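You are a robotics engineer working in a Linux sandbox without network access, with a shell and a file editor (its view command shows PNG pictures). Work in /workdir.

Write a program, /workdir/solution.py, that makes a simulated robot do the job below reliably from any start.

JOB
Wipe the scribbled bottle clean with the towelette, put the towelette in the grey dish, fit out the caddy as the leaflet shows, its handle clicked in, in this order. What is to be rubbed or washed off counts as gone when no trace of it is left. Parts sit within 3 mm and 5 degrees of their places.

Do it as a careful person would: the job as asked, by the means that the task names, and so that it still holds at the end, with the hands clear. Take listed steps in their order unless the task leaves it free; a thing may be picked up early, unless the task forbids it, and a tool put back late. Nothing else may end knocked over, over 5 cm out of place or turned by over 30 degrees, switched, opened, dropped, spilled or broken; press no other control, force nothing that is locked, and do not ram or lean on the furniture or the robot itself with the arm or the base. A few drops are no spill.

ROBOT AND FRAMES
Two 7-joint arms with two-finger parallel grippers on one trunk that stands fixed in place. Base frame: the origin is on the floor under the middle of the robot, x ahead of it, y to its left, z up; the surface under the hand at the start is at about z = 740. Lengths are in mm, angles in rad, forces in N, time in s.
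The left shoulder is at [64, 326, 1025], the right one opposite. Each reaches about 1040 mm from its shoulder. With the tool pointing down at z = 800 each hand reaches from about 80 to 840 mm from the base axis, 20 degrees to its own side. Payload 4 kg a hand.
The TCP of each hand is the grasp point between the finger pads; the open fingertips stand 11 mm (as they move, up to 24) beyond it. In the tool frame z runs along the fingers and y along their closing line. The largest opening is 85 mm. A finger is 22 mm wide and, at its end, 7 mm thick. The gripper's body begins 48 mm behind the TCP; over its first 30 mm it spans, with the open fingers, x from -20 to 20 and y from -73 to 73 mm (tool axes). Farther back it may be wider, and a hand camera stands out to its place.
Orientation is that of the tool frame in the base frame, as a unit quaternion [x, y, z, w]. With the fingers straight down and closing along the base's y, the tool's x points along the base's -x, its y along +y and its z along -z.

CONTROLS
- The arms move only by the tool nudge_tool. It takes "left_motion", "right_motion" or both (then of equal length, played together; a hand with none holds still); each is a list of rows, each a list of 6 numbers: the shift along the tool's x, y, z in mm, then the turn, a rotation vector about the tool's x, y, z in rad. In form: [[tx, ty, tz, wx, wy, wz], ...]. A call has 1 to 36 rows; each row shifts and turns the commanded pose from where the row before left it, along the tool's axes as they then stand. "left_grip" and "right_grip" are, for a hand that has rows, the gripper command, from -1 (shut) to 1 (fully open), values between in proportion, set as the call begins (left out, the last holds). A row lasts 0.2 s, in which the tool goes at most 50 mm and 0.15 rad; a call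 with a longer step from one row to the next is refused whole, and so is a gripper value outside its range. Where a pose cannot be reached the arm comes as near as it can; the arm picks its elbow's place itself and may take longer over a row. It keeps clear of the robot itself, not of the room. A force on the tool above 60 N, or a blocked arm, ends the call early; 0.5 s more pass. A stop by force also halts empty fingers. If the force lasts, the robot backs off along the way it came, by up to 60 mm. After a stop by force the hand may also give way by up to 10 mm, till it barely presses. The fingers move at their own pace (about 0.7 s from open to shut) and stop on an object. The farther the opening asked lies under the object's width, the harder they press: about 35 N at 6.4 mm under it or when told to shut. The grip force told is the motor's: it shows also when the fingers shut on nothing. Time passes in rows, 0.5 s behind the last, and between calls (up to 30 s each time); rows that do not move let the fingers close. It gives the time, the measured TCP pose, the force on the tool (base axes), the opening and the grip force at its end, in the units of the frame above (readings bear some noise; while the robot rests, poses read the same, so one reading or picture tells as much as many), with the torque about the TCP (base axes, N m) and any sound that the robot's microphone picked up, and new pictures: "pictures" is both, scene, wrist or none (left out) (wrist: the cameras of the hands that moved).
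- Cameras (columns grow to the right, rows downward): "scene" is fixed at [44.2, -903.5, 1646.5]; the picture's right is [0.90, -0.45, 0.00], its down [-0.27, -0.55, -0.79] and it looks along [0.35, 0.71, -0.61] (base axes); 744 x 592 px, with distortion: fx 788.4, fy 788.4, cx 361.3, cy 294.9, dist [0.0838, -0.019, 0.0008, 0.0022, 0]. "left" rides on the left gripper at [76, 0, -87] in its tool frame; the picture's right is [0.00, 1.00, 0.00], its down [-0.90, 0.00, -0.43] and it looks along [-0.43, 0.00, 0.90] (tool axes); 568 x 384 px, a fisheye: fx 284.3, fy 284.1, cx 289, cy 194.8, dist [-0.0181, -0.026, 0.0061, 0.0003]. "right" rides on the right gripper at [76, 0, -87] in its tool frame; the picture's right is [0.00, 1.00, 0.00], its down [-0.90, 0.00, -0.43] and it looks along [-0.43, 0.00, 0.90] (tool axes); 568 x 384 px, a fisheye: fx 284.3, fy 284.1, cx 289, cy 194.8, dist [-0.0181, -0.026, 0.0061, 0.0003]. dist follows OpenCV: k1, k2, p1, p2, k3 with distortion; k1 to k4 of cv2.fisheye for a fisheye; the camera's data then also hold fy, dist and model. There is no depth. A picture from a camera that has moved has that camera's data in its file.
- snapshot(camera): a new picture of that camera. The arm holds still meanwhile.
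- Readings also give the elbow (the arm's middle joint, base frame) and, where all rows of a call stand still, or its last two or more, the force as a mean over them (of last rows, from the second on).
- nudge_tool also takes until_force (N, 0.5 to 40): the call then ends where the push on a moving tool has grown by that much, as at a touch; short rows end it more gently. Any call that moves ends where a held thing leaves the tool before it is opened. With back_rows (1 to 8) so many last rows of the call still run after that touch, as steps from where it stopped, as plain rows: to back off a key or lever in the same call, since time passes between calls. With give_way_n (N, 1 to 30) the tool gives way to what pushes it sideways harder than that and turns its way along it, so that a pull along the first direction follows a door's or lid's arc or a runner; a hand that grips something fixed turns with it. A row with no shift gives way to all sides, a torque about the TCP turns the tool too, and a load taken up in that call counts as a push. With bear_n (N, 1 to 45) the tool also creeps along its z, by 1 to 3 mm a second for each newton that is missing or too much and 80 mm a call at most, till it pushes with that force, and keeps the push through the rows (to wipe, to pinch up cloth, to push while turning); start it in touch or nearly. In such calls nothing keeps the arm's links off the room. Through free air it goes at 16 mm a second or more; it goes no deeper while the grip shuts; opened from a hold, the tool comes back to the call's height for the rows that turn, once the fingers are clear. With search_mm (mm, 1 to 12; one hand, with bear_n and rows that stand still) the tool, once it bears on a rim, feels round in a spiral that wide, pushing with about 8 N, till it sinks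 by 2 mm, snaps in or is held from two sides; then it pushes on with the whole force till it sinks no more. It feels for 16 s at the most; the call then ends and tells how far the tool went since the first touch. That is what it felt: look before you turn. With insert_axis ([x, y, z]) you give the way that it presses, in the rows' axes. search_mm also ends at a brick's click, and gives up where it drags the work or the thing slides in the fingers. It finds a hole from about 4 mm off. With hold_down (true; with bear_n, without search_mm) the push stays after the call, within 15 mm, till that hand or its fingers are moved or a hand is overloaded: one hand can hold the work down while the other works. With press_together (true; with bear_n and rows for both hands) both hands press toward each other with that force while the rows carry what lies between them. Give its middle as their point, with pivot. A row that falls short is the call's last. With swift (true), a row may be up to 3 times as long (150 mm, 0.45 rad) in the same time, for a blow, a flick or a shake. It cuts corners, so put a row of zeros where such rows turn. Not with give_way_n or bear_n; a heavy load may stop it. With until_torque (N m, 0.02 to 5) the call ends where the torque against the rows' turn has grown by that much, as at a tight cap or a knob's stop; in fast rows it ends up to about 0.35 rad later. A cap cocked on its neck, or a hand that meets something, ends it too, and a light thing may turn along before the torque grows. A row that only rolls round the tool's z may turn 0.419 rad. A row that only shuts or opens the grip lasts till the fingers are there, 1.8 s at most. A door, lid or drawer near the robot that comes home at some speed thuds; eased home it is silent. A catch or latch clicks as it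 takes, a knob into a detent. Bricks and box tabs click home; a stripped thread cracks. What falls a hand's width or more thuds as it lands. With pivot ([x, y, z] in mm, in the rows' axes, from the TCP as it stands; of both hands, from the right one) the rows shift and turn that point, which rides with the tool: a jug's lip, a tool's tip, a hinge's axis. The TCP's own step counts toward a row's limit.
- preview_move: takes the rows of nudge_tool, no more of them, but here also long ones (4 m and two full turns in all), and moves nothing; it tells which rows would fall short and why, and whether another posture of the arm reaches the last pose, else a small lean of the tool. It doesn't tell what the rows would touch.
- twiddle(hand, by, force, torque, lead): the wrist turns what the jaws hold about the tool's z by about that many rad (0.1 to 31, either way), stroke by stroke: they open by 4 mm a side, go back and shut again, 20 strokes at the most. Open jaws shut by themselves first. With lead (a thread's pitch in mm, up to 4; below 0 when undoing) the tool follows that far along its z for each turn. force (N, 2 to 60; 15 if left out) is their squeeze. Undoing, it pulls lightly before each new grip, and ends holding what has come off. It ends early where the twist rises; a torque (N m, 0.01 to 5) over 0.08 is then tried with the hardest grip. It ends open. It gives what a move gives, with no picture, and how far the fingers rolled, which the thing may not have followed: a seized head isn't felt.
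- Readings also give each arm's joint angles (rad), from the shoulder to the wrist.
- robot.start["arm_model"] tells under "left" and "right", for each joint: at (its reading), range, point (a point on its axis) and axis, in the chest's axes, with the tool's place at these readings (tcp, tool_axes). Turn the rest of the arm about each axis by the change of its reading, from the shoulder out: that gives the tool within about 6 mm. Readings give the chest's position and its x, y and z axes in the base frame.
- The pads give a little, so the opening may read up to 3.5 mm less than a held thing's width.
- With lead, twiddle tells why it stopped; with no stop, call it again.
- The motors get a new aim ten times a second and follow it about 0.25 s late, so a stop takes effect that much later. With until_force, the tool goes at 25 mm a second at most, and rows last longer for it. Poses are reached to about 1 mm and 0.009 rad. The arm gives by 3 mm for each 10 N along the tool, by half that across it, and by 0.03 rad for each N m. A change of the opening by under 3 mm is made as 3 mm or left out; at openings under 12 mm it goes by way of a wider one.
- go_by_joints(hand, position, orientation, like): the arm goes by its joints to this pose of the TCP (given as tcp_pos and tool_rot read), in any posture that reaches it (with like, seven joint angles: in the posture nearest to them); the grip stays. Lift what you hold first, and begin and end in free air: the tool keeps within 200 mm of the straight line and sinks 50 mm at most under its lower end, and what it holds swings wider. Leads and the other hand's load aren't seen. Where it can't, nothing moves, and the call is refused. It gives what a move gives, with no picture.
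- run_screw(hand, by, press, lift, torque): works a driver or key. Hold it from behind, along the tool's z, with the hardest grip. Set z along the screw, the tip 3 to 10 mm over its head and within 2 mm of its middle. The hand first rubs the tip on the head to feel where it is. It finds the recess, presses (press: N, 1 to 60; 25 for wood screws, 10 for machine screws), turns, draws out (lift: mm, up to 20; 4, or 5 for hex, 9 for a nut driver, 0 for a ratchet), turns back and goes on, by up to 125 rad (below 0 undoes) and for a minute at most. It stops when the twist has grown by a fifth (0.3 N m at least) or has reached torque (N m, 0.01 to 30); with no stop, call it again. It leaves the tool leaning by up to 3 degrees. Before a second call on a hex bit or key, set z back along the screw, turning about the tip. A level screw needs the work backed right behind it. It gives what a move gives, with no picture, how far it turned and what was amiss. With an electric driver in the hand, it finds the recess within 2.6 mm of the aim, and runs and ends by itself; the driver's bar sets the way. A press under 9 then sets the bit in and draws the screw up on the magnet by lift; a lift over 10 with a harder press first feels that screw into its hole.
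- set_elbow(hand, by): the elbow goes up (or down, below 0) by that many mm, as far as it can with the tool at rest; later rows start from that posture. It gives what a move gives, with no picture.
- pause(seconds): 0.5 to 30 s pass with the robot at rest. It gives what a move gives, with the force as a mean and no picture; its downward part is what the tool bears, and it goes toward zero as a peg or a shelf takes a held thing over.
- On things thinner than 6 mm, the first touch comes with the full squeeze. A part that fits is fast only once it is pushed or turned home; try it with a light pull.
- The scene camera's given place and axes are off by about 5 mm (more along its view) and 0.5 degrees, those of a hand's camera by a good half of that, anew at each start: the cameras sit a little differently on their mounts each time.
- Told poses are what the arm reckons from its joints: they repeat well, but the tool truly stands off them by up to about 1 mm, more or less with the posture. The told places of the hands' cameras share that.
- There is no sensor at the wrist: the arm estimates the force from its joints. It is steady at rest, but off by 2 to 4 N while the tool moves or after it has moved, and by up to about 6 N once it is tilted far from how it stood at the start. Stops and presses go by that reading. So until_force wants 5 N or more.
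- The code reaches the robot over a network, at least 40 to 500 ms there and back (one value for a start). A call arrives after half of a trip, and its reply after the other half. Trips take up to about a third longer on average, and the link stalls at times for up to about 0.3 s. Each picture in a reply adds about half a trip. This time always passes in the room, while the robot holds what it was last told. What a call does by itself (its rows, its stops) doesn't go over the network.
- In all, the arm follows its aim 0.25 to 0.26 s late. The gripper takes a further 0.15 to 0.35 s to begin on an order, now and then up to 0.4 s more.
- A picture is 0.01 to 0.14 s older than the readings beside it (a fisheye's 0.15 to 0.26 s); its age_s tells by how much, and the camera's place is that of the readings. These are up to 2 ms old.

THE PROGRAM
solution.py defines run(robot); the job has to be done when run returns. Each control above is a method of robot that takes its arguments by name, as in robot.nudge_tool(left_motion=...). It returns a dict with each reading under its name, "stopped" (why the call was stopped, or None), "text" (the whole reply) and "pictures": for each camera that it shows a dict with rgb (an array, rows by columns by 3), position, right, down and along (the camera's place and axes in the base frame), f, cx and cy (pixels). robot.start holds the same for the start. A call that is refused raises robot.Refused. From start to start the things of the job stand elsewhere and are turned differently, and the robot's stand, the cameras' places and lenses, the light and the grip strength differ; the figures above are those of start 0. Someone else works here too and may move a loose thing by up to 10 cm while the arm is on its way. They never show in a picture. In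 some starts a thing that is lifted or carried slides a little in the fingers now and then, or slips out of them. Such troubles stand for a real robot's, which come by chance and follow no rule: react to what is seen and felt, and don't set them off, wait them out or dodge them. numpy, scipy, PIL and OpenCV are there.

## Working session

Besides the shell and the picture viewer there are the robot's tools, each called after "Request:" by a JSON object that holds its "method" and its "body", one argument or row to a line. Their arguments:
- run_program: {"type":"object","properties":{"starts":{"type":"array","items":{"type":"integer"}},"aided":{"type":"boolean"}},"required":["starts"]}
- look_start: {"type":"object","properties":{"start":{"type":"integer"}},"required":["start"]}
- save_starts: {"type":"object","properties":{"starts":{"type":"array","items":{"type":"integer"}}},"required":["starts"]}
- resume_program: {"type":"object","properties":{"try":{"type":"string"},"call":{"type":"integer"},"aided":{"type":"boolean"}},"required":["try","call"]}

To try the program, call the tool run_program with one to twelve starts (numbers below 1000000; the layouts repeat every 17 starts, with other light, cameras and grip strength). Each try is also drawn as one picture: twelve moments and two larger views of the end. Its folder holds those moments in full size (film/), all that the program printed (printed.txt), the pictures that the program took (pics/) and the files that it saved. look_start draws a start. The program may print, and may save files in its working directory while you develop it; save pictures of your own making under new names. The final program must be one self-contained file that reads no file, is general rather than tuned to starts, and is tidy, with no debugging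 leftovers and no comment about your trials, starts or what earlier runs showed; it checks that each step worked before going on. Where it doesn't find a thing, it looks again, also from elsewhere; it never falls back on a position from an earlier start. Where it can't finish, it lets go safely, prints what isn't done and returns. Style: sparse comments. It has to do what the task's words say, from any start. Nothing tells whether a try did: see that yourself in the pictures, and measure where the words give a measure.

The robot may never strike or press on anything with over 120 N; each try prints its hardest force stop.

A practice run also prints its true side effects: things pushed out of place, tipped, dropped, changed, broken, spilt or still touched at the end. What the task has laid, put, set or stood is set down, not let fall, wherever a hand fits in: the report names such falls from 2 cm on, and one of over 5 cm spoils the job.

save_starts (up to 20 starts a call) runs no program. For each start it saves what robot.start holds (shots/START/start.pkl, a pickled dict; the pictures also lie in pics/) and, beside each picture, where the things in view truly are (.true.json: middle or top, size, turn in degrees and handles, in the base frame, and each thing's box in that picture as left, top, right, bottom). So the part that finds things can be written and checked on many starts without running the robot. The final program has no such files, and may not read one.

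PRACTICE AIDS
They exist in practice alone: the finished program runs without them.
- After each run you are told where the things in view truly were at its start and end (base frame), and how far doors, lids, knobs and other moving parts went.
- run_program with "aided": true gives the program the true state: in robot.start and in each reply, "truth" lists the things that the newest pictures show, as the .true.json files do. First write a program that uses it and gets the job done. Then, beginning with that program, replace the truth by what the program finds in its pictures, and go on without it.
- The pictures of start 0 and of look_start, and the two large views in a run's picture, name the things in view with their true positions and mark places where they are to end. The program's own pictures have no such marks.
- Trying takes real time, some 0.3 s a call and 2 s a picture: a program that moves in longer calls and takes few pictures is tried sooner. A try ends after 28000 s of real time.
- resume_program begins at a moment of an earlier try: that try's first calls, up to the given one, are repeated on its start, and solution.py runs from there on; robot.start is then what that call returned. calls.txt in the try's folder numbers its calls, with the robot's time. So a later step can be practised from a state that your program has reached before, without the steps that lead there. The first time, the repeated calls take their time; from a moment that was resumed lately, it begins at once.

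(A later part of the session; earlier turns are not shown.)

```bash
cd /workdir/dev; cat t/lastface.py; python3 t/lastface.py 024; cp /tmp/a.png /tmp/face.png; cat t/dish.py; python3 t/dish.py 024; cp /tmp/a.png /tmp/dish.png; cat src/60_wiping.py
```

```text
import sys; sys.path.insert(0,"/workdir/dev")
from lab import *
import lab
ims=[]
for d in sorted(glob.glob(f'/workdir/runs/{sys.argv[1]}*')):
    run=os.path.basename(d); log,sn,shots=snaps(run)
    ns=sorted({s[0] for s in sn if s[1].startswith('marked')})
    J=restore(run,'marked',ns[-1],keep=2); t=J.scribbled; h=J.holder(t)
    v=[v for v in J.views if not h or v.side==h.side][-1]
    u,w,_=v.project(carry(t.pose,(0,0,55))); s=2
    im=cv2.resize(np.clip(v.rgb()*1.7,0,255).astype(np.uint8)[...,::-1],None,fx=s,fy=s,interpolation=cv2.INTER_CUBIC)
    im=cv2.getRectSubPix(im,(240,400),(float(u*s),float(w*s))); cv2.putText(im,run[9:]+' %.0f'%math.degrees(math.asin(t.pose[2,2])),(3,15),0,.5,(0,255,255)); ims.append(im); lab._RUNS.clear()
ims+=[np.zeros_like(ims[0])]*(-len(ims)%6)
cv2.imwrite('/tmp/a.png',np.vstack([np.hstack(ims[i:i+6]) for i in range(0,len(ims),6)]))
import sys; sys.path.insert(0,"/workdir/dev")
from lab import *
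ims=[]
for d in sorted(glob.glob(f'/workdir/runs/{sys.argv[1]}*')):
    run=os.path.basename(d); log,sn,shots=snaps(run)
    ns=[s[0] for s in sn if s[1].startswith('plan long')]
    if not ns: continue
    J=restore(run,'plan long',keep=3); v=J.views[-1]; u,w,_=v.project(J.dish.centre)
    im=cv2.getRectSubPix(np.clip(v.rgb()*1.1,0,255).astype(np.uint8)[...,::-1].copy(),(260,260),(float(u),float(w)))
    im=cv2.resize(im,None,fx=1.4,fy=1.4,interpolation=cv2.INTER_CUBIC); cv2.putText(im,run,(3,15),0,.5,(0,255,255)); ims.append(im)
    T={}
    for e in log:
        for t in e[2].get('truth',[]):
            if 'centre' in t: T[t['name']]=t
    if T:
        D=inverse(upright(*T['grey dish']['centre'][:2],740,math.radians(T['grey dish']['yaw'])))
        print(run,carry(D,T['towelette']['centre']).round(),carry(D,np.array(T['towelette']['corners'])).round().tolist(),T['towelette']['top_z'])
    import lab; lab._RUNS.clear()
ims+=[np.zeros_like(ims[0])]*(-len(ims)%4)
cv2.imwrite('/tmp/a.png',np.vstack([np.hstack(ims[i:i+4]) for i in range(0,len(ims),4)]))
024_start148 [-1. -2. 13.] [[-26.0, -69.0, 10.0], [64.0, -41.0, 25.0], [24.0, 53.0, 5.0], [-67.0, 36.0, 4.0]] 772.0
024_start149 [ 0. -3. 12.] [[31.0, -63.0, 27.0], [35.0, 25.0, 14.0], [-33.0, 56.0, 16.0], [-60.0, -53.0, 5.0]] 782.0
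024_start152 [-6.  8. 12.] [[-22.0, -47.0, 19.0], [33.0, -36.0, 15.0], [51.0, 65.0, 4.0], [-71.0, 55.0, 10.0]] 773.0
024_start153 [10. -1. 12.] [[-31.0, -61.0, 11.0], [76.0, -19.0, 8.0], [61.0, 55.0, 7.0], [-52.0, 49.0, 12.0]] 773.0
024_start154 [  2. -10.  14.] [[-44.0, -53.0, 16.0], [53.0, -32.0, 13.0], [21.0, 47.0, 8.0], [-57.0, 33.0, 14.0]] 773.0
024_start155 [ 1. 20. 13.] [[-43.0, -36.0, 5.0], [46.0, -22.0, 15.0], [51.0, 44.0, 9.0], [-55.0, 55.0, 4.0]] 772.0
024_start156 [-9.  6. 14.] [[-20.0, -46.0, 22.0], [32.0, -17.0, 8.0], [39.0, 68.0, 5.0], [-77.0, 27.0, 9.0]] 785.0
024_start157 [-4.  0. 11.] [[-50.0, -61.0, 5.0], [50.0, -48.0, 14.0], [32.0, 25.0, 13.0], [-47.0, 52.0, 11.0]] 767.0
024_start158 [-3.  5. 13.] [[-4.0, -49.0, 20.0], [36.0, -20.0, 12.0], [50.0, 57.0, 14.0], [-69.0, 20.0, 4.0]] 777.0
024_start159 [-6. -1. 11.] [[-47.0, -37.0, 8.0], [49.0, -34.0, 11.0], [46.0, 53.0, 6.0], [-50.0, 56.0, 12.0]] 765.0
024_start160 [ 8.  6. 12.] [[-18.0, -43.0, 20.0], [37.0, -31.0, 9.0], [37.0, 62.0, 13.0], [-49.0, 46.0, 5.0]] 774.0
024_start161 [-3. 14. 13.] [[-50.0, -42.0, 12.0], [46.0, -15.0, 32.0], [44.0, 38.0, 11.0], [-64.0, 45.0, 11.0]] 772.0


# ---------------------------------------------------------------- wiping

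SLOPES = np.radians((30, 38, 46))
STROKE = (32.0, 92.0)
CLOTH_PINCH = 3.0
NOISE_MARKS = 5


def wiper(bottle_pose, x, z, height, spin):
    """The tool pose with the fingertips so high over a point of the bottle's front, leant to follow its curve."""
    face = frame((x, -16 - height, z), (0, 0, -1), unit((-0.009 * x, 1, 0)))
    return bottle_pose @ face @ turn(0, 0, spin) @ shift(0, 0, -tip_reach(CLOTH_PINCH))


class Wiper(Handler):
    """The right hand holds the bottle aslant on the table, and the left hand rubs it with the towelette."""

    def __init__(self, robot):
        super().__init__(robot)
        self.passes = 0
        self.polished = self.clean = False

    def marked(self, view, pose):
        """The points (x, z) of scribble and of print on the bottle's front, or None if the view does not show it."""
        response, clear = self.sights(self.scribbled, [view])[0].marks(pose)
        if clear[(FACE_Z > STROKE[0]) & (FACE_Z < STROKE[1])].mean() < 0.6:
            return None
        rows, columns = np.nonzero(ndimage.binary_opening(response > 0.12, np.ones((2, 2))))
        points = np.c_[FACE_X[columns], FACE_Z[rows]]
        return points[points[:, 1] > 26], points[np.abs(points[:, 1] - 18) < 8]

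    def find_scribble(self):
        """Turns the model of the bottle so that its front is the marked side."""
        thing, blank = self.scribbled, []
        for face in sorted((np.eye(4), FLIP), key=lambda face: -(thing.pose @ face)[0, 1]):
            pose = thing.pose @ face
            points = carry(pose, [(x, -18, z) for x in (-12, 12) for z in (10, 45, 85)])
            view = self.peek(points, 200, (0.5, 0.75, 1.0), yaw_of(pose) - math.pi / 2)
            self.track(thing)
            for side in (np.eye(4), FLIP):
                marks = self.marked(view, thing.pose @ side)
                if marks and sum(map(len, marks)) > 300:
                    thing.pose, thing.front_known = thing.pose @ side, True
                    return
                blank += [side] if marks else []
        if not blank:
            raise Trouble('the sides of the scribbled bottle cannot be seen')
        thing.pose, thing.front_known = thing.pose @ blank[0] @ FLIP, True

    def wiping_spin(self, pose, spare=1.0):
        """How the left hand is best turned for a bottle in this pose, and what that costs."""
        best = np.inf, 0.0
        places = [(x, z, height) for x in (-15, 15) for z, height in ((STROKE[0], 0), (STROKE[1], 0), (60, 60))]
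        for spin in (0.0, 0.4, -0.4):
            poses = np.array([wiper(pose, *place, spin) for place in (*places, (0, 20, 90), (0, 20, 160))])
            slack = self.left.slack(poses).min()
            if slack > 0.1 * spare:
                room = self.left.room(poses, CLOTH_PINCH, ignore=(self.scribbled, self.towelette), apart=None).min()
                if room > 3 + 9 * spare:
                    best = min(best, (5 * max(0.25 - slack, 0) + abs(spin) + max(30 - room, 0) / 15, spin))
        return best

    def stations(self):
        """Poses for wiping, each with a cost that leaves the holding to the right hand."""
        thing, found = self.scribbled, []
        ignore = thing, self.towelette
        leant = np.array([turn(0, 0, yaw) @ turn(slope - math.pi / 2, 0, 0) @ shift(0, -16, 0)
                          for slope in SLOPES for yaw in np.arange(1.6, 4.4, 0.15)])
        poses = np.concatenate([shift(*spot, TABLE) @ leant for spot, _ in self.free_spots(thing, 400, 25, 30, ignore)])
        poses = poses[self.left.slack(poses @ wiper(np.eye(4), 0, 60, 0, 0)) > 0.1]
        holding = np.full(len(poses), np.inf)
        for grasp in [grasp for grasp in thing.grasps if grasp.role == WIPE]:
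            slack = self.right.slack(poses @ grasp.pose)
            for part in np.array_split(np.flatnonzero(slack > 0.08), 8):
                room = self.right.room(poses[part] @ grasp.pose, grasp.opening, ignore=ignore, apart=None)
                cost = 5 * np.maximum(0.25 - slack[part], 0) + np.maximum(16 - room, 0) / 10 + grasp.cost / 2
                holding[part] = np.minimum(holding[part], np.where(room > 6, cost, np.inf))
        poses, holding = poses[np.isfinite(holding)], holding[np.isfinite(holding)]
        points = carry(poses, thing.balls[:, :3]).reshape(-1, 3)
        free = self.distance(points, np.tile(thing.balls[:, 3], len(poses)), ignore, 0.0)
        free = free.reshape(-1, len(thing.balls)).min(1)
        costs = np.maximum(70 - free, 0) / 25 + np.maximum(130 - self.inside_table(poses[:, :3, 3]), 0) / 80
        costs += self.spoilt(poses[:, :3, 3]) + 4 * (poses[:, 2, 2] - 0.5)
        for k in np.argsort(holding + costs / 2):
            if free[k] > 22 and len(found) < 60:
                cost = costs[k] + self.wiping_spin(poses[k])[0]
                found += [(poses[k], np.array([[np.inf], [cost / 2]]))] if np.isfinite(cost) else []
        if not found:
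            raise NoWay('there is no room for wiping')
        return found

    def wipe(self):
        """One move toward a clean bottle; tells whether it is clean."""
        thing = self.scribbled
        if self.clean:
            return True
        try:
            slewed = self.right.load is thing and self.slew() > 0.14
            if slewed or not thing.front_known and (self.holder(thing) or tilt_of(thing.pose) > 0.1):
                self.stand_up(thing)
                return False
            if not thing.front_known:
                self.find_scribble()
            move = self.plan(thing, self.stations(), 20.0, WIPE)
        except NoWay:
            if self.left.load is self.bundle:
                self.lay_towelette_aside()
            raise
        if move[0] == 'goal' and self.left.load is None:
            self.take_towelette()
        elif self.advance(thing, move):
            self.failed_spots.append(move[3][:2, 3])
            self.prop(move[3])
            self.rub()
            self.failed_spots.pop()
        return False

    def slew(self):
        """How far the bottle has turned in the fingers."""
        return gap(self.right.grasp, self.right.hold.pose)[1]

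    def prop(self, pose):
        """Rests the foot of the bottle on the table, to bear the rubbing."""
        self.hover(self.right, pose, 20.0)
        if self.lower(self.right, pose, 5) > 12:
            raise Trouble('something is in the way of the bottle')
        self.right.busy = True

    def scribble_left(self):
        """Follows the propped bottle, which gives a little in the fingers, and returns the marks on it."""
        hand, thing = self.right, self.scribbled
        hand.insist()
        view = self.observe(hand)
        sights, pose = self.sights(thing, [view]), raised(thing.pose, TABLE - thing.pivot[2, 3])
        foot = frame(carry(pose, (0, 16, 0)), unit(pose[:3, 0] * (1, 1, 0)), UP)
        pose = self.adjust([(sights, pose, foot, PROPPED)], (9, 5, 3, 2))[0]
        marks = self.marked(view, pose)
        if marks is None or not self.borne_out(sights, pose):
            hand.wary = True
            raise Trouble('the bottle does not lie right for wiping')
        thing.pose, hand.grasp = pose, inverse(pose) @ hand.at
        return marks[0]

    def rub(self):
        """Rubs the whole front, then what is left until no trace shows, and then all of it once more."""
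        thing, whole = self.scribbled, True
        marks = self.scribble_left()
        if len(marks) < 80 and not self.passes:
            thing.front_known = False
            raise Trouble('the scribble is not on this side')
        cost, spin = self.wiping_spin(thing.pose, 0.0)
        while not (spare := len(marks) < NOISE_MARKS * (1 + self.passes)) or not self.polished:
            if self.passes == 14:
                raise GiveUp('the scribble does not come off')
            if not np.isfinite(cost) or self.slew() > 0.22:
                raise Trouble('the towelette does not get to the bottle as it lies')
            if whole or spare:
                self.strokes(np.linspace(-13, 13, 5), STROKE, spin)
            else:
                (x0, z0), (x1, z1) = np.percentile(marks, (3, 97), 0) + ((-3, -9), (3, 9))
                lanes = np.linspace(x0, x1, 2 + round((x1 - x0) / 8)) + (0, 1.5, -1.5)[self.passes % 3]
                ends = np.clip((z0, z1), np.add(STROKE[0], (0, 15)), np.subtract(STROKE[1], (15, 0)))
                self.strokes(np.clip(lanes, -15, 15), ends, spin)
            self.passes, self.polished = self.passes + 1, spare
            marks, whole = self.scribble_left(), False
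        self.clean, self.right.busy = True, False

    def strokes(self, lanes, ends, spin):
        """Rubs to and fro along each lane; the rests at the ends let the push even out."""
        hand, pose = self.left, self.scribbled.pose
        away, start = wiper(pose, 0, 20, 90, spin), min(np.mean(ends), 60)
        hand.travel(away)
        hand.insist()
        hand.move(wiper(pose, lanes[0], start, 60, spin), wiper(pose, lanes[0], start, 18, spin), speed=0.4)
        try:
            if not hand.line(wiper(pose, lanes[0], start, -10, spin), until_force=5):
                raise Trouble('the towelette does not meet the bottle')
            for x in lanes:
                height = -16 - carry(inverse(pose) @ hand.aim, (0, 0, tip_reach(CLOTH_PINCH)))[1]
                keys = [wiper(pose, x, z, height, spin) for z in (ends[1], ends[1], ends[0], ends[0], ends[1])]
                hand.move(*keys, speed=0.3, bear_n=8)
                self.right.insist()
        finally:
            hand.line(hand.aim @ shift(0, 0, -50), away, speed=0.5)
        hand.insist()

    def stand_up(self, thing):
        """One move toward a bottle that stands on the open table."""
        source = self.source(thing)
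        for rests in (thing.rests[:1], thing.rests[1:]):
            carried = self.aside(source, rests)
            if carried:
                _, i, j, berth = carried
                self.advance(thing, ('rest', self.hands[i], source.grasps[j], berth.pose, None))
                return
        self.stuck = thing
        raise NoWay(f'there is no way to stand the {thing.name} up')

    def cloth_pose(self, point, yaw, opening, height):
        """The left tool over a point with both fingertips so high, if possible square to the yaw; or None."""
        spins, pitches = np.array(list(itertools.product(np.arange(16) * math.pi / 8, np.arange(-3, 4) * 0.13))).T
        poses = np.array([hanging((*point[:2], TABLE + height), yaw + spin) @ turn(0, pitch, 0)
                          for spin, pitch in zip(spins, pitches)]) @ shift(0, 0, -tip_reach(opening))
        slack = np.minimum(self.left.slack(poses), self.left.slack(raised(poses, 120)))
        room = self.left.room(raised(poses, 12), opening, ignore=(self.towelette,), apart=None)
        costs = 7 * np.maximum(0.18 - slack, 0) + np.maximum(12 - room, 0) / 5
        costs += 3.5 * np.abs(pitches) + 0.6 * np.abs(np.sin(2 * spins)) + 0.05 * np.abs(np.sin(spins))
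        costs[(slack < 0.02) | (room < 2)] = np.inf
        return poses[costs.argmin()] if np.isfinite(costs.min()) else None

    def take_towelette(self):
        """Pinches a fold up in the middle of the towelette."""
        hand, cloth = self.left, self.towelette
        for looked in (False, True):
            tool = self.cloth_pose(cloth.centre, yaw_of(cloth.pose), 50, 7)
            if tool is None:
                raise NoWay('the towelette is out of reach')
            hand.travel(raised(tool, 130), 50.0)
            if not looked:
                middle = self.cloth_heap(cloth.pose, [self.observe(hand)])
                if middle is None:
                    self.doubt(cloth, self.count - 1)
                    raise Trouble('the towelette is not where it was')
                cloth.pose = upright(*middle[:2], TABLE, yaw_of(cloth.pose))
        hand.move(raised(tool, 20))
        hand.line(tool, speed=0.3, until_force=6)
        hand.send([hand.aim] * 5, bear_n=6)
        hand.send([hand.aim] * 7, 0.0, bear_n=6)
        hand.line(raised(hand.aim, 120), speed=0.6)
        if hand.opening < 0.7:
            self.doubt(cloth, self.count)
            raise Trouble('the towelette was not caught')
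        hand.load, hand.pinch, cloth.pose = self.bundle, 0.45 * min(hand.opening, 2.0), None
        hand.grasp = shift(0, 0, 52 + tip_reach(CLOTH_PINCH)) @ DOWN

    def drop_towelette(self, tool, floor):
        """Lowers the towelette to the tool pose, lets go and looks at it."""
        hand = self.left
        hand.move(raised(tool, 40), speed=0.5)
        hand.line(tool, speed=0.3, until_force=8)
        hand.insist()
        hand.load = None
        hand.grip(70.0)
        self.towelette.moved(upright(*tool[:2, 3], floor, yaw_of(tool @ DOWN)), self.count, STANDING)
        hand.move(raised(tool, 140), speed=0.5)

    def lay_towelette_aside(self):
        for spot, _ in self.free_spots(self.towelette):
            tool = self.cloth_pose(spot, 0.0, CLOTH_PINCH, 8)
            if tool is not None:
                self.left.travel(raised(tool, 100))
                self.drop_towelette(tool, TABLE)
                return

    def put_towelette_away(self):
        """One move toward the towelette in the dish; tells whether it lies there."""
        hand, dish = self.left, self.dish
        if hand.load is None:
            if self.towelette_in_dish():
                return True
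            self.take_towelette()
        for looked in (False, True):
            tool = self.cloth_pose(dish.centre, yaw_of(dish.pose), CLOTH_PINCH, 11)
            if tool is None:
                raise NoWay('the dish is out of reach')
            hand.travel(raised(tool, 100 if looked else 170))
            hand.insist()
            if not looked:
                self.observe(hand)
                self.track(dish, 1)
        self.drop_towelette(tool, TABLE + 3)
        return False

    def towelette_in_dish(self):
        """Whether something bright covers the floor of the dish and nothing pale hangs over its rim."""
        dish, cloth = self.dish, self.towelette
        if np.linalg.norm(cloth.centre[:2] - dish.centre[:2]) > 70:
            return False
        view = self.peek(dish.centre, 270, (1.5, 1.3), ignore=(cloth, dish))
        dish.doubted = cloth.doubted = False
        self.track(dish, 1)
        x, y = np.meshgrid(np.arange(-124, 125, 2.0), np.arange(-102, 103, 2.0))
        points = np.dstack([x, y, np.full(x.shape, 22.0)])
        outside = box_distance(points, column(94.4, 72.2, -50, 90, 14))
        sight = Sight(view, dish, [thing for thing in self.things if thing not in (dish, cloth)])
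        rgb, shown = sight.skin(dish.pose, points, UP)
        u, v, _ = view.project(carry(dish.pose, points))
        pale = (View.match[view.code(u, v), PALE] > 0.5) & (coarse(sight.trust, u, v) > 0.5) & (shown > 0)
        spilling = ndimage.binary_opening(pale & (outside > 4) & (outside < 24), np.ones((3, 3))).sum() * 4
        levels = rgb[(outside < -14) & (shown > 0), 1]
        covered = len(levels) and (levels > 1.22 * np.percentile(levels, 20)).mean() > 0.12
        return bool(covered) and spilling < 120
```

View /tmp/face.png

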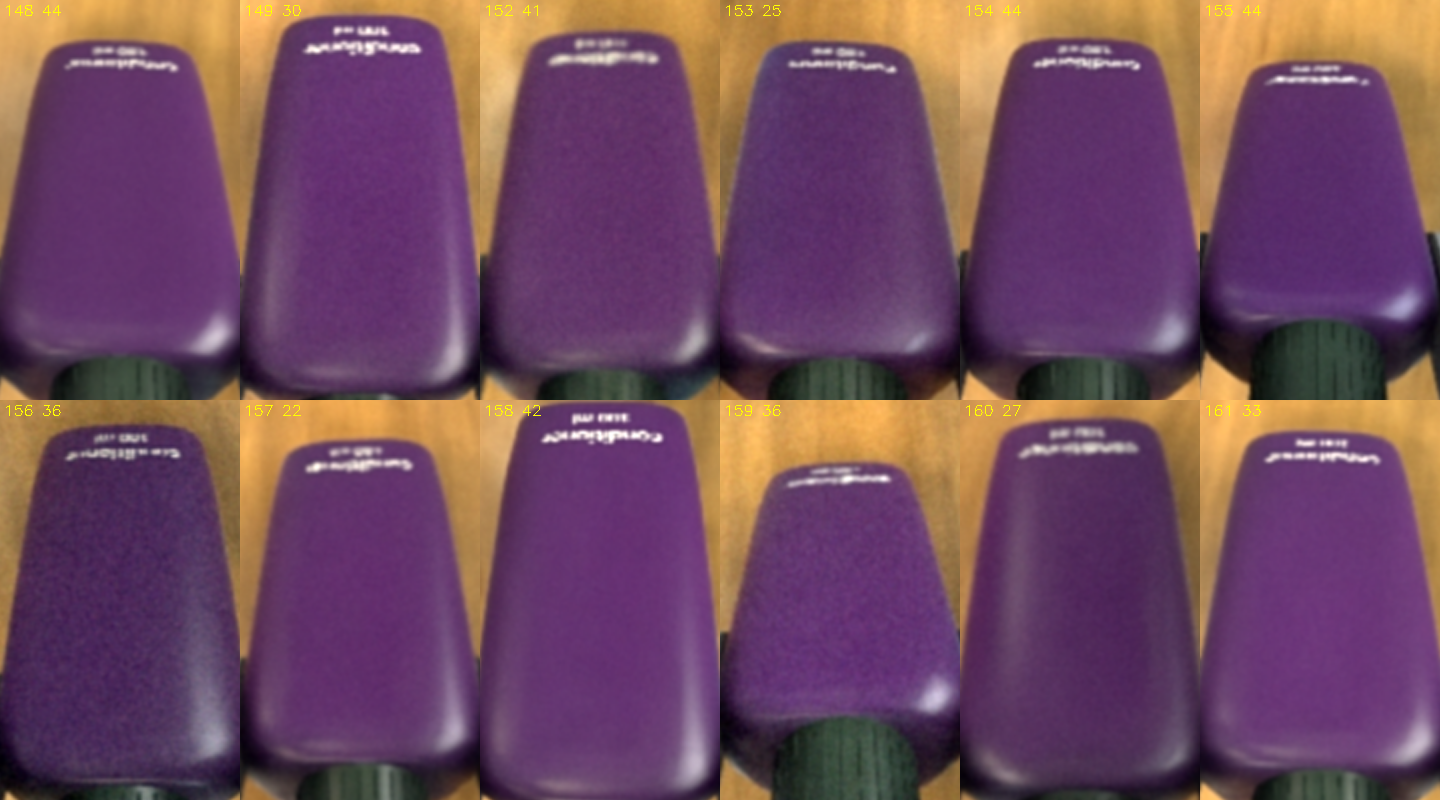

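View /tmp/dish.png

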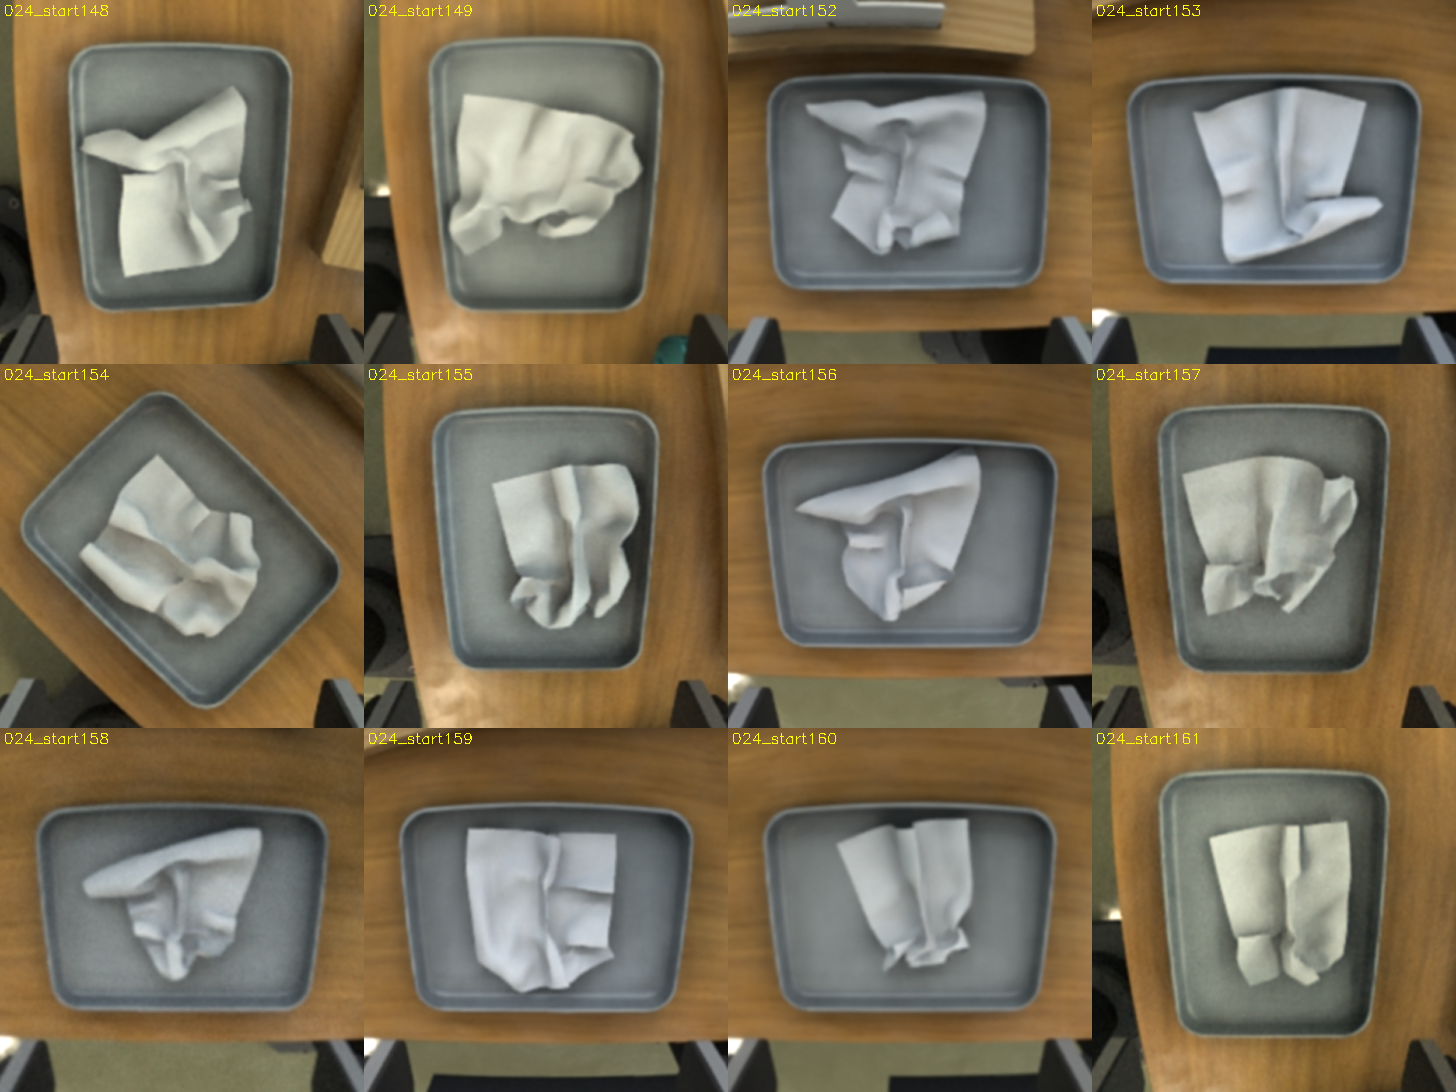

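```bash
cd /workdir/dev; cat build.sh; ./build.sh final; cd ..; wc solution.py; awk 'length>120{print FILENAME": "FNR": "length}' dev/src/*.py; python3 -m pyflakes solution.py 2>&1 | head; python3 - <<'E'
import ast,re,collections
src=open('/workdir/solution.py').read(); t=ast.parse(src)
names=collections.Counter(); attrs=collections.Counter(); stores=collections.Counter()
for n in ast.walk(t):
    if isinstance(n,ast.Name) and isinstance(n.ctx,ast.Load): names[n.id]+=1
    if isinstance(n,ast.Attribute): (attrs if isinstance(n.ctx,ast.Load) else stores)[n.attr]+=1
for n in ast.walk(t):
    if isinstance(n,(ast.FunctionDef,ast.ClassDef)) and not names[n.name] and not attrs[n.name]: print('unused def',n.name)
for n in t.body:
    if isinstance(n,ast.Assign):
        for m in ast.walk(n):
            if isinstance(m,ast.Name) and isinstance(m.ctx,ast.Store) and not names[m.id]: print('unused const',m.id)
    if isinstance(n,(ast.Import,ast.ImportFrom)):
        for a in n.names:
            if not names[a.asname or a.name]: print('unused import',a.name)
for a in stores:
    if not attrs[a]: print('attr never read',a)
for f in ast.walk(t):
    if isinstance(f,ast.FunctionDef):
        used={m.id for m in ast.walk(f) if isinstance(m,ast.Name) and isinstance(m.ctx,ast.Load)}
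        st={m.id for m in ast.walk(f) if isinstance(m,ast.Name) and isinstance(m.ctx,ast.Store)}|{a.arg for a in f.args.args}
        for s in st-used-{'_','self'}: print('unused local',f.name,s)
E
grep -n "#" solution.py | grep -v "# ------"; grep -n "truth\|open(\|pickle\|print(" solution.py
```

```text
#!/bin/sh
# build.sh final | dev [patch files]
cd /workdir/dev
if [ "$1" = final ]; then cat src/*.py > ../solution.py; else shift; cat src/*.py devlog.py "$@" hook.py > ../solution.py; fi
python3 -m py_compile ../solution.py && rm -rf ../__pycache__ && wc -l ../solution.py
3053 ../solution.py
  3053  18005 152028 solution.py
dev/src/10_motion.py: 76: 121
dev/src/55_handling.py: 71: 127
python3.13: No module named pyflakes
521:# How far a pose may be off: shifts along x, y, z and turns about them.
865:# Colour classes as mixtures: class, weight, mean features, root of the inverse covariance.
2998:                print(f'Trying again: {trouble}')
3042:            print(f'Not done: {"; ".join(step[0] for step in steps)} ({reason}).')
3044:            print('The job is done.')
3049:                print(f'The hands are not clear yet: {trouble}')
```

```bash
cd /workdir/dev; sed -n 1,30p src/00_geom.py; cat src/25_palette.py | cut -c1-130; cat src/10_motion.py
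```

```text
"""Wipes the scribbled bottle, puts the towelette away and fits out the toiletry caddy."""
import contextlib
import copy
import functools
import itertools
import math

import cv2
import numpy as np
from scipy import ndimage
from scipy.sparse.csgraph import dijkstra
from scipy.spatial import ConvexHull, KDTree
from scipy.spatial.transform import Rotation

TABLE = 740.0
UP = np.array([0.0, 0.0, 1.0])
DOWN = np.diag([-1.0, 1.0, -1.0, 1.0])


class Trouble(Exception):
    """A step did not work; it may be tried again."""


class NoWay(Trouble):
    """There is no free way for an arm."""


class GiveUp(Exception):
    """The job cannot be finished."""



# Colour classes as mixtures: class, weight, mean features, root of the inverse covariance.
PALETTE = [
    (WOOD, 3.78, 4.495, 0.277, 0.548, 6.91, 0.50, 1.29, 38.34, -26.35, 20.04),
    (WOOD, 0.97, 4.689, 0.217, 0.401, 5.02, 2.57, 2.50, 31.81, -16.39, 17.60),
    (WOOD, 0.25, 4.286, 0.221, 0.448, 4.49, 1.22, 1.93, 23.55, -23.88, 18.72),
    (PALE, 0.49, 5.193, -0.004, 0.084, 7.79, 1.68, 0.65, 37.15, -31.79, 27.67),
    (PALE, 0.64, 4.883, -0.054, 0.035, 5.79, -2.16, -0.03, 39.59, -19.31, 29.57),
    (PALE, 1.37, 4.584, 0.049, 0.166, 3.95, 1.35, 1.60, 25.59, -24.48, 27.16),
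    (PALE, 0.60, 4.547, -0.151, 0.068, 3.90, -2.22, 1.53, 22.55, -7.55, 30.02),
    (TEAL, 0.60, 4.391, -0.506, 0.032, 4.62, -1.56, 0.23, 5.66, -5.74, 21.28),
    (TEAL, 1.40, 4.602, -0.664, -0.017, 4.19, -1.83, 0.30, 10.58, -6.14, 27.66),
    (PURPLE, 0.24, 3.840, 0.231, -0.243, 2.76, 0.24, -0.40, 6.97, 6.30, 7.02),
    (PURPLE, 0.76, 3.785, 0.498, -0.391, 4.78, 2.82, 1.63, 13.09, 12.04, 7.37),
    (YELLOW, 0.96, 4.097, 0.196, 1.212, 4.87, 1.92, 2.35, 32.54, -9.22, 10.23),
    (YELLOW, 0.04, 3.831, 0.101, 0.465, 3.40, -4.41, -1.45, 17.34, -20.46, 7.52),
    (BROWN, 0.12, 3.869, 0.311, 0.534, 5.47, 2.46, 0.40, 26.43, -8.52, 11.83),
    (BROWN, 0.48, 4.348, 0.250, 0.341, 4.10, 5.53, 2.14, 31.74, -29.27, 23.28),
    (GREEN, 0.65, 3.818, -0.444, 0.614, 4.52, 2.09, 3.41, 13.98, -6.34, 18.72),
    (GREEN, 0.35, 4.013, -0.260, 0.576, 4.94, 1.07, 3.90, 8.31, -2.81, 14.19),
    (CREAM, 0.30, 4.952, 0.028, 0.210, 3.84, 0.75, 3.11, 28.46, -15.11, 29.36),
    (PINK, 0.86, 4.478, 0.349, 0.183, 5.23, 1.30, 2.88, 31.59, -7.56, 26.06),
    (PINK, 0.14, 4.421, 0.274, 0.169, 4.98, 0.01, 0.71, 25.84, -11.17, 22.40),
    (BLUE, 0.75, 4.042, -0.334, -0.379, 4.21, 0.76, 0.66, 10.45, -8.05, 22.51),
    (BLUE, 0.25, 4.237, -0.095, -0.234, 3.38, 0.71, -1.47, 11.47, -13.15, 17.40),
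    (SKY, 0.40, 5.008, -0.159, -0.035, 5.26, -0.30, 0.40, 31.09, -18.09, 32.81),
    (DARK, 0.39, 3.551, -0.029, 0.051, 3.21, -0.36, 0.35, 24.40, -9.90, 21.09),
    (DARK, 0.31, 4.024, -0.144, 0.172, 3.05, -1.54, 2.17, 18.66, -5.35, 23.42),
    (FLOOR, 0.30, 4.641, 0.018, 0.302, 5.49, -1.11, -0.31, 40.80, -23.47, 27.45),
]

# ---------------------------------------------------------------- the arms

UPPER_ARM, FOREARM, HAND_LENGTH = 420.8, 314.5, 309.5
FULL_OPENING = 85.3
ROW_MM, ROW_RAD = 47.0, 0.142


def tip_reach(opening):
    """How far the fingertips stand beyond the TCP."""
    return math.sqrt(57.15 ** 2 - (opening / 2 - 5.1) ** 2) - 32.0


def hand_balls(opening):
    """Balls (x, y, z, radius) that fill the gripper, its camera and the wrist."""
    w, tip = opening / 2, tip_reach(opening)
    knuckle = np.array([w + 23, tip - 49])
    crank = np.array([np.interp(opening, (0, 38, 85), v) for v in ((55, 61, 62), (-63, -71, -85))])
    finger = [(x, w + 3.5, tip - 3.5, 3.5) for x in (-7.5, 0, 7.5)]
    finger += [(x, w + 6.5, tip - s, 6.5) for x in (-5, 5) for s in (12, 20, 28, 36)]
    finger += [(x, *(knuckle + t * (crank - knuckle)), 8.5) for x in (-4, 4) for t in (0, .33, .66, 1)]
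    finger += [(x, w + 9 + t * (4 - w), tip - 46 - t * (tip + 38), 8) for x in (-10, 10) for t in (0, .3, .6)]
    finger += [(0, 12, -63, 15), (0, 22, -84, 20), (0, 24, -116, 14), (21, 12, -116, 14), (-21, 12, -116, 14),
               (62, 28, -157, 22)]
    middle = [(82, 0, -99, 20), (52, 0, -116, 11), (62, 0, -157, 22), (-42, 0, -98, 21), (0, 0, -135, 39),
              (0, 0, -172, 41), (0, 0, -212, 41), (0, 0, -255, 46), (0, 0, -305, 55)]
    finger = np.array(finger)
    return np.vstack([finger, finger * (1, -1, 1, 1), middle])


def limb_balls(shoulder, elbow, wrist):
    steps = np.linspace(0, 1, 6)[:-1, None]
    points = np.concatenate([a[..., None, :] + steps * (b - a)[..., None, :]
                             for a, b in ((np.broadcast_to(shoulder, elbow.shape), elbow), (elbow, wrist))], -2)
    return points, np.full(points.shape[-2], 58.0)


def posture(shoulder, poses):
    """Wrist, elbow (raised), reach, wrist bend, wrist roll and the forearm's roll for a stack of tool poses."""
    z = poses[:, :3, 2]
    wrist = poses[:, :3, 3] - HAND_LENGTH * z
    reach = np.linalg.norm(wrist - shoulder, axis=1)
    out = (wrist - shoulder) / reach[:, None]
    span = np.minimum(reach, UPPER_ARM + FOREARM - 0.1)
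    along = (UPPER_ARM ** 2 - FOREARM ** 2 + span ** 2) / (2 * span)
    height = np.sqrt(np.maximum(UPPER_ARM ** 2 - along ** 2, 0))
    elbow = shoulder + along[:, None] * out + height[:, None] * unit(UP - out * out[:, 2:])
    forearm, across = unit(wrist - elbow), unit(np.cross(UP, out))
    fore = np.einsum('ni,nij->nj', forearm, poses[:, :3, :3])
    wring = np.abs(np.arctan2((z * across).sum(1), (z * np.cross(across, forearm)).sum(1)))
    return wrist, elbow, reach, np.arccos(np.clip(fore[:, 2], -1, 1)), np.arctan2(fore[:, 1], fore[:, 0]), wring


def resampled(keys, speed=1.0):
    """One pose a row along a chain of poses, eased in and out."""
    lengths = [max(d / ROW_MM, a / ROW_RAD) for d, a in (gap(A, B) for A, B in zip(keys, keys[1:]))]
    marks = np.concatenate([[0], np.cumsum(lengths)])
    steps = []
    while sum(steps) < marks[-1] or not steps:
        n = len(steps) + 1
        steps = [min(speed, 0.3 * (min(i, n - 1 - i) + 1)) for i in range(n)]
    poses = []
    for s in np.cumsum(steps) * marks[-1] / sum(steps):
        i = min(np.searchsorted(marks, s, side='right') - 1, len(lengths) - 1)
        poses.append(between(keys[i], keys[i + 1], min((s - marks[i]) / max(lengths[i], 1e-9), 1.0)))
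    return poses


def state_of(T):
    """A tool pose as position, yaw and the lean in the yawed frame."""
    lean, yaw = lean_and_yaw(T @ DOWN)
    return np.array([*T[:3, 3], yaw, *carry(turn(0, 0, -yaw), lean)[:2]])


def poses_of(states):
    spins = Rotation.from_rotvec(states[:, 3:4] * UP) * Rotation.from_rotvec(np.c_[states[:, 4:], np.zeros(len(states))])
    return stacked(spins, states[:, :3]) @ DOWN


class Hand:
    """One arm: readings, moves, and the search for free ways."""

    def __init__(self, cell, side):
        self.cell, self.side = cell, side
        start = cell.robot.start
        foot = start['arm_model'][side]['point'][0]
        self.shoulder = np.array(start['chest position']) + (foot[0], foot[1], 0)
        self.sign = 1 if side == 'left' else -1
        self.aim = self.at
        self.load = None
        self.grasp = None
        self.hold = None
        self.pinch = 0.0
        self.busy = False
        self.astray = False
        self.wary = False

    def reading(self, name):
        return self.cell.reply[f'{self.side}_{name}']

    @property
    def at(self):
        T = shift(self.reading('tcp_pos'))
        T[:3, :3] = Rotation.from_quat(self.reading('tool_rot')).as_matrix()
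        return T

    @property
    def opening(self):
        return self.reading('opening')

    @property
    def force(self):
        return np.array(self.reading('wrist_force'))

    @property
    def other(self):
        return self.cell.right if self.side == 'left' else self.cell.left

    def bearing(self, point):
        return math.atan2(point[1] - self.shoulder[1], point[0] - self.shoulder[0])

    def send(self, poses, width=None, **options):
        """Runs one row for each pose. Returns why it stopped, if it did."""
        for first in range(0, len(poses), 36):
            rows = []
            for T in poses[first:first + 36]:
                step = inverse(self.aim) @ T
                rows.append([round(float(v), 5) for v in (*step[:3, 3], *rotvec(step))])
                self.aim = T
            order = {f'{self.side}_motion': rows}
            if width is not None:
                order[f'{self.side}_grip'] = float(np.clip(2 * width / FULL_OPENING - 1, -1, 1))
            reply = self.cell.call('nudge_tool', **order, **options)
            why = reply['stopped'] or ('out of reach' in reply['text'] and 'out of reach')
            distance, angle = gap(self.aim, self.at)
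            if why or distance > 2.2 or angle > 0.02:
                self.aim = self.at
            if why:
                return why
        return None

    def line(self, *keys, speed=1.0, **options):
        """Goes straight from pose to pose, slowing down at each."""
        legs = zip((self.aim, *keys), keys)
        return self.send([T for leg in legs for T in resampled(leg, speed)], **options)

    def move(self, *keys, **options):
        why = self.line(*keys, **options)
        if why:
            raise Trouble(f'the {self.side} hand was stopped: {why}')

    def grip(self, width):
        self.send([self.aim], width)

    def settle(self, goal, mm=0.7, rad=0.005, tries=4):
        """Corrects the pose until the reading is that near to the goal."""
        for _ in range(tries):
            distance, angle = gap(self.at, goal)
            if distance <= mm and angle <= rad:
                return
            self.aim = between(self.aim, self.at, 0.5) if distance > 1.2 or angle > 0.009 else self.aim
            self.line(goal)

    def holding(self):
        """Whether the load is still between the fingers."""
        if self.reading('finger_force') < 8:
            self.send([self.aim] * 4)
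        return self.opening > self.pinch

    def insist(self):
        if not self.holding():
            raise Trouble(f'the {self.load.name} has slipped out of the {self.side} hand')

    def mind_elbow(self):
        sag = posture(self.shoulder, self.at[None])[1][0, 2] - self.reading('elbow')[2]
        if sag > 50:
            self.cell.call('set_elbow', hand=self.side, by=float(sag))

    def mind_wrist(self):
        """Undoes a wrist that has flipped over or wound itself up."""
        wring, bend = self.reading('joint angles')[4:6]
        if bend < 0 or abs(wring) > 2.7:
            with contextlib.suppress(Trouble):
                self.park()
            self.reset(self.aim if self.parked else self.rest)

    def reset(self, goal):
        """Goes to a pose by the joints, into the posture that the planning assumes."""
        bend, roll = posture(self.shoulder, goal[None])[3:5]
        like = [-self.sign * self.bearing(goal[:3, 3]), 0.3, 0.0, 1.4, 0.0, bend[0], -self.sign * roll[0]]
        self.cell.call('go_by_joints', hand=self.side, position=goal[:3, 3].tolist(),
                       orientation=Rotation.from_matrix(goal[:3, :3]).as_quat().tolist(),
                       like=[float(v) for v in like])
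        self.aim = goal if gap(goal, self.at)[0] < 3 else self.at

    def balls(self, loaded=True):
        """Middles and radii of balls that fill this arm and its load as they stand."""
        T, hand = self.at, self.outline(self.opening, self.load if loaded else None, self.grasp)
        limb, radii = limb_balls(self.shoulder, np.array(self.reading('elbow')), carry(T, (0, 0, -HAND_LENGTH)))
        return np.vstack([carry(T, hand[:, :3]), limb]), np.concatenate([hand[:, 3], radii])

    @staticmethod
    def outline(opening, load=None, grasp=None):
        balls = hand_balls(opening)
        if load is None:
            return balls
        return np.vstack([balls, np.c_[carry(inverse(grasp), load.balls[:, :3]), load.balls[:, 3]]])

    def slack(self, poses):
        """How far each pose is from the arm's limits; below 0 it is beyond them."""
        reach, bend, roll, wring = posture(self.shoulder, poses)[2:]
        return np.min([(729 - reach) / 100, (reach - 290) / 100, 1.97 - bend, bend - 0.3 - 0.13 * wring,
                       2.85 - np.abs(roll), (2.15 - wring) / 2], 0)

    def swept(self, poses, opening, load=None, grasp=None):
        """Middles and radii of balls that fill this arm and its load at all of the poses."""
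        balls = self.outline(opening, load, grasp)
        wrist, elbow = posture(self.shoulder, poses)[:2]
        limb, limb_radii = limb_balls(self.shoulder, elbow, wrist)
        points = np.concatenate([carry(poses, balls[:, :3]), limb[:, 3:]], 1)
        return points.reshape(-1, 3), np.tile(np.concatenate([balls[:, 3], limb_radii[3:]]), len(poses))

    def room(self, poses, opening, load=None, grasp=None, ignore=(), apart=25.0):
        """The free distance round the arm, and its load, at each pose. The other arm counts as so much nearer."""
        balls = self.swept(poses, opening, load, grasp)
        free = np.minimum(self.cell.distance(*balls, (load, self.load, self.other.load, *ignore)), 80.0)
        if apart is not None:
            free = np.minimum(free, ball_gaps(balls, self.other.balls(self.other.load not in (load, *ignore))) - apart)
        return free.reshape(len(poses), -1).min(1)

    def unwound(self, states):
        """The states with their yaws on the branch on which the wrist's roll stays within its range."""
        states = np.array(states)
        wrist, _, _, _, roll, _ = posture(self.shoulder, poses_of(states))
        level = np.arctan2(*(wrist - self.shoulder).T[1::-1]) + math.pi + roll
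        states[:, 3] = level + wrap(states[:, 3] - level)
        return states

    def waypoints(self, a, b, count):
        """States to go by: over both ends at several heights, round them, and scattered along the way."""
        rng = np.random.default_rng(count)
        states = [np.r_[p[:2], z, q[3:]] for p in (a, b) for q in (a, b)
                  for z in (p[2] + 25, *np.arange(min(a[2], b[2]) + 45, 1150, 45)) if z > p[2]]
        states += [np.r_[carry(T, (0, 0, -back)) + dz * UP, p[3:]] for p, T in zip((a, b), poses_of(np.array([a, b])))
                   for back, dz in ((50, 0), (100, 0), (170, 0), (60, 60), (100, 100))]
        states += [p + rng.normal(size=(count // 4, 6)) * (70, 70, 50, 0.3, 0.1, 0.1) for p in (a, b)]
        hub = self.shoulder + (390, -self.sign * 130, 0)
        share, turned, leant, drawn, rise = rng.random((5, count, 1))
        points = a[:3] + share * (b[:3] - a[:3]) + rng.normal(size=(count, 3)) * (90, 90, 0)
        points += drawn ** 3 * (hub - points) + rise ** 3 * (1150 - points[:, 2:]) * UP
        turns = a[3:] + turned * (b[3:] - a[3:])
        turns[:, 1:] *= np.clip(3 * leant - 1, 0, 1)
        turns[count // 2:] += rng.normal(size=(count - count // 2, 3)) * (0.6, 0.25, 0.25)
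        return self.unwound(np.vstack([*states, np.c_[points, turns]]))

    def route(self, start, goal, opening, load=None, grasp=None, apart=25.0):
        """The legs of a short free way within reach, or None. A load gets room to slide down, if there is any."""
        searches = ((38.0, 0.5, (110,)), (14.0, 0.12, (70, 260)), (7.0, 0.06, (90,)))[load is None:]
        ways = (self.way(start, goal, (opening, load, grasp), apart, *search) for search in searches)
        return next(filter(None, ways), None)

    def way(self, start, goal, burden, apart, margin, ramp, counts):
        a, b = self.unwound([state_of(start), state_of(goal)])
        tight = self.room(np.array([start, goal]), *burden, apart=apart) - 1.5
        least = min(0.0, self.slack(np.array([start, goal])).min() - 0.02)

        def passable(poses):
            away = np.linalg.norm(poses[:, None, :3, 3] - (a[:3], b[:3]), axis=-1)
            wanted = np.minimum((tight + np.maximum(0.12 * away, ramp * (away - 25))).min(1), margin)
            return self.room(poses, *burden, apart=apart) >= wanted

        def leg(p, q):
            n = math.ceil(max(np.linalg.norm(q[:3] - p[:3]) / 16, np.linalg.norm(q[3:] - p[3:]) / 0.09, 1))
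            poses = poses_of(np.linspace(p, q, n + 1))
            if self.slack(poses).min() < least or np.abs(np.diff(posture(self.shoulder, poses)[4])).max() > 1:
                return None
            return poses if passable(poses[n // 8::max(n // 4, 1)]).all() and passable(poses).all() else None

        direct = leg(a, np.r_[b[:3], a[3] + wrap(b[3] - a[3]), b[4:]])
        if direct is not None:
            return [direct]
        for count in counts:
            states = self.waypoints(a, b, count)
            states = states[self.slack(poses_of(states)) >= least]
            states = np.vstack([a, b, states[passable(poses_of(states))] if len(states) else states])
            length = np.linalg.norm(states[:, None, :3] - states[:, :3], axis=-1) / ROW_MM
            angle = np.linalg.norm(states[:, None, 3:] - states[:, 3:], axis=-1) / ROW_RAD
            height = np.maximum(states[:, 2] - min(a[2], b[2]), 0) * (burden[1] is not None) / 160
            cost = (np.maximum(length, angle) + 0.3 * length) * (1 + height + height[:, None]) + 1.5
            legs, rooms = {}, self.room(poses_of(states), *burden, apart=apart)
            while len(legs) < 3 * count:
                total, before = dijkstra(cost, indices=0, return_predecessors=True)
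                chain = [1]
                if not np.isfinite(total[chain[0]]):
                    break
                while chain[0]:
                    chain.insert(0, before[chain[0]])
                steps = list(zip(chain, chain[1:]))
                for i, j in sorted(steps, key=lambda step: rooms[list(step)].min()):
                    if (i, j) not in legs:
                        legs[i, j] = leg(states[i], states[j])
                    if legs[i, j] is None:
                        cost[i, j] = cost[j, i] = 0
                        break
                else:
                    return [legs[step] for step in steps]
        return None

    def travel(self, goal, width=None):
        """Goes to a pose along a free way; the other arm makes room unless it is at work."""
        self.mind_wrist()
        burden = max(self.opening, width or 0), self.load, self.grasp
        apart = 0.0 if self.other.busy else 25.0
        can_yield = not (self.other.busy or self.other.parked)
        cramped = self.room(goal[None], *burden)[0] < min(14, self.room(goal[None], *burden, apart=None)[0])
        way = None if cramped and can_yield else self.route(self.aim, goal, *burden, apart)
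        if way is None and can_yield:
            self.other.park()
            way = self.route(self.aim, goal, *burden, apart)
        if way is None:
            raise NoWay(f'no free way for the {self.side} hand')
        self.follow(way, width)

    def claim(self, poses, opening, ignore):
        """Has the other arm make room if it is in the way of these poses."""
        free = [self.room(poses, opening, ignore=ignore, apart=apart).min() for apart in (20.0, None)]
        if free[0] < min(free[1], 0):
            self.other.park()

    def follow(self, way, width=None):
        why = self.send([T for leg in way for T in resampled(leg)], width)
        if why:
            raise Trouble(f'the {self.side} hand was stopped: {why}')

    @property
    def rest(self):
        return hanging(self.shoulder + (370, self.sign * 130, 45), -self.sign * 1.6)

    @property
    def parked(self):
        return np.linalg.norm(self.at[:3, 3] - self.rest[:3, 3]) < 30

    def park(self):
        if self.parked:
            return
        point = self.rest[:3, 3]
        roll = posture(self.shoulder, self.aim[None])[4][0]
        goals = [hanging(point, self.bearing(point) + math.pi + float(np.clip(roll, -2, 2)))]
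        if self.load is not None:
            goals.insert(0, shift(point - self.aim[:3, 3]) @ self.aim)
        for goal in goals:
            way = self.slack(goal[None])[0] > 0 and self.route(self.aim, goal, self.opening, self.load, self.grasp)
            if way:
                return self.follow(way)
        raise NoWay(f'the {self.side} hand cannot get out of the way')
```

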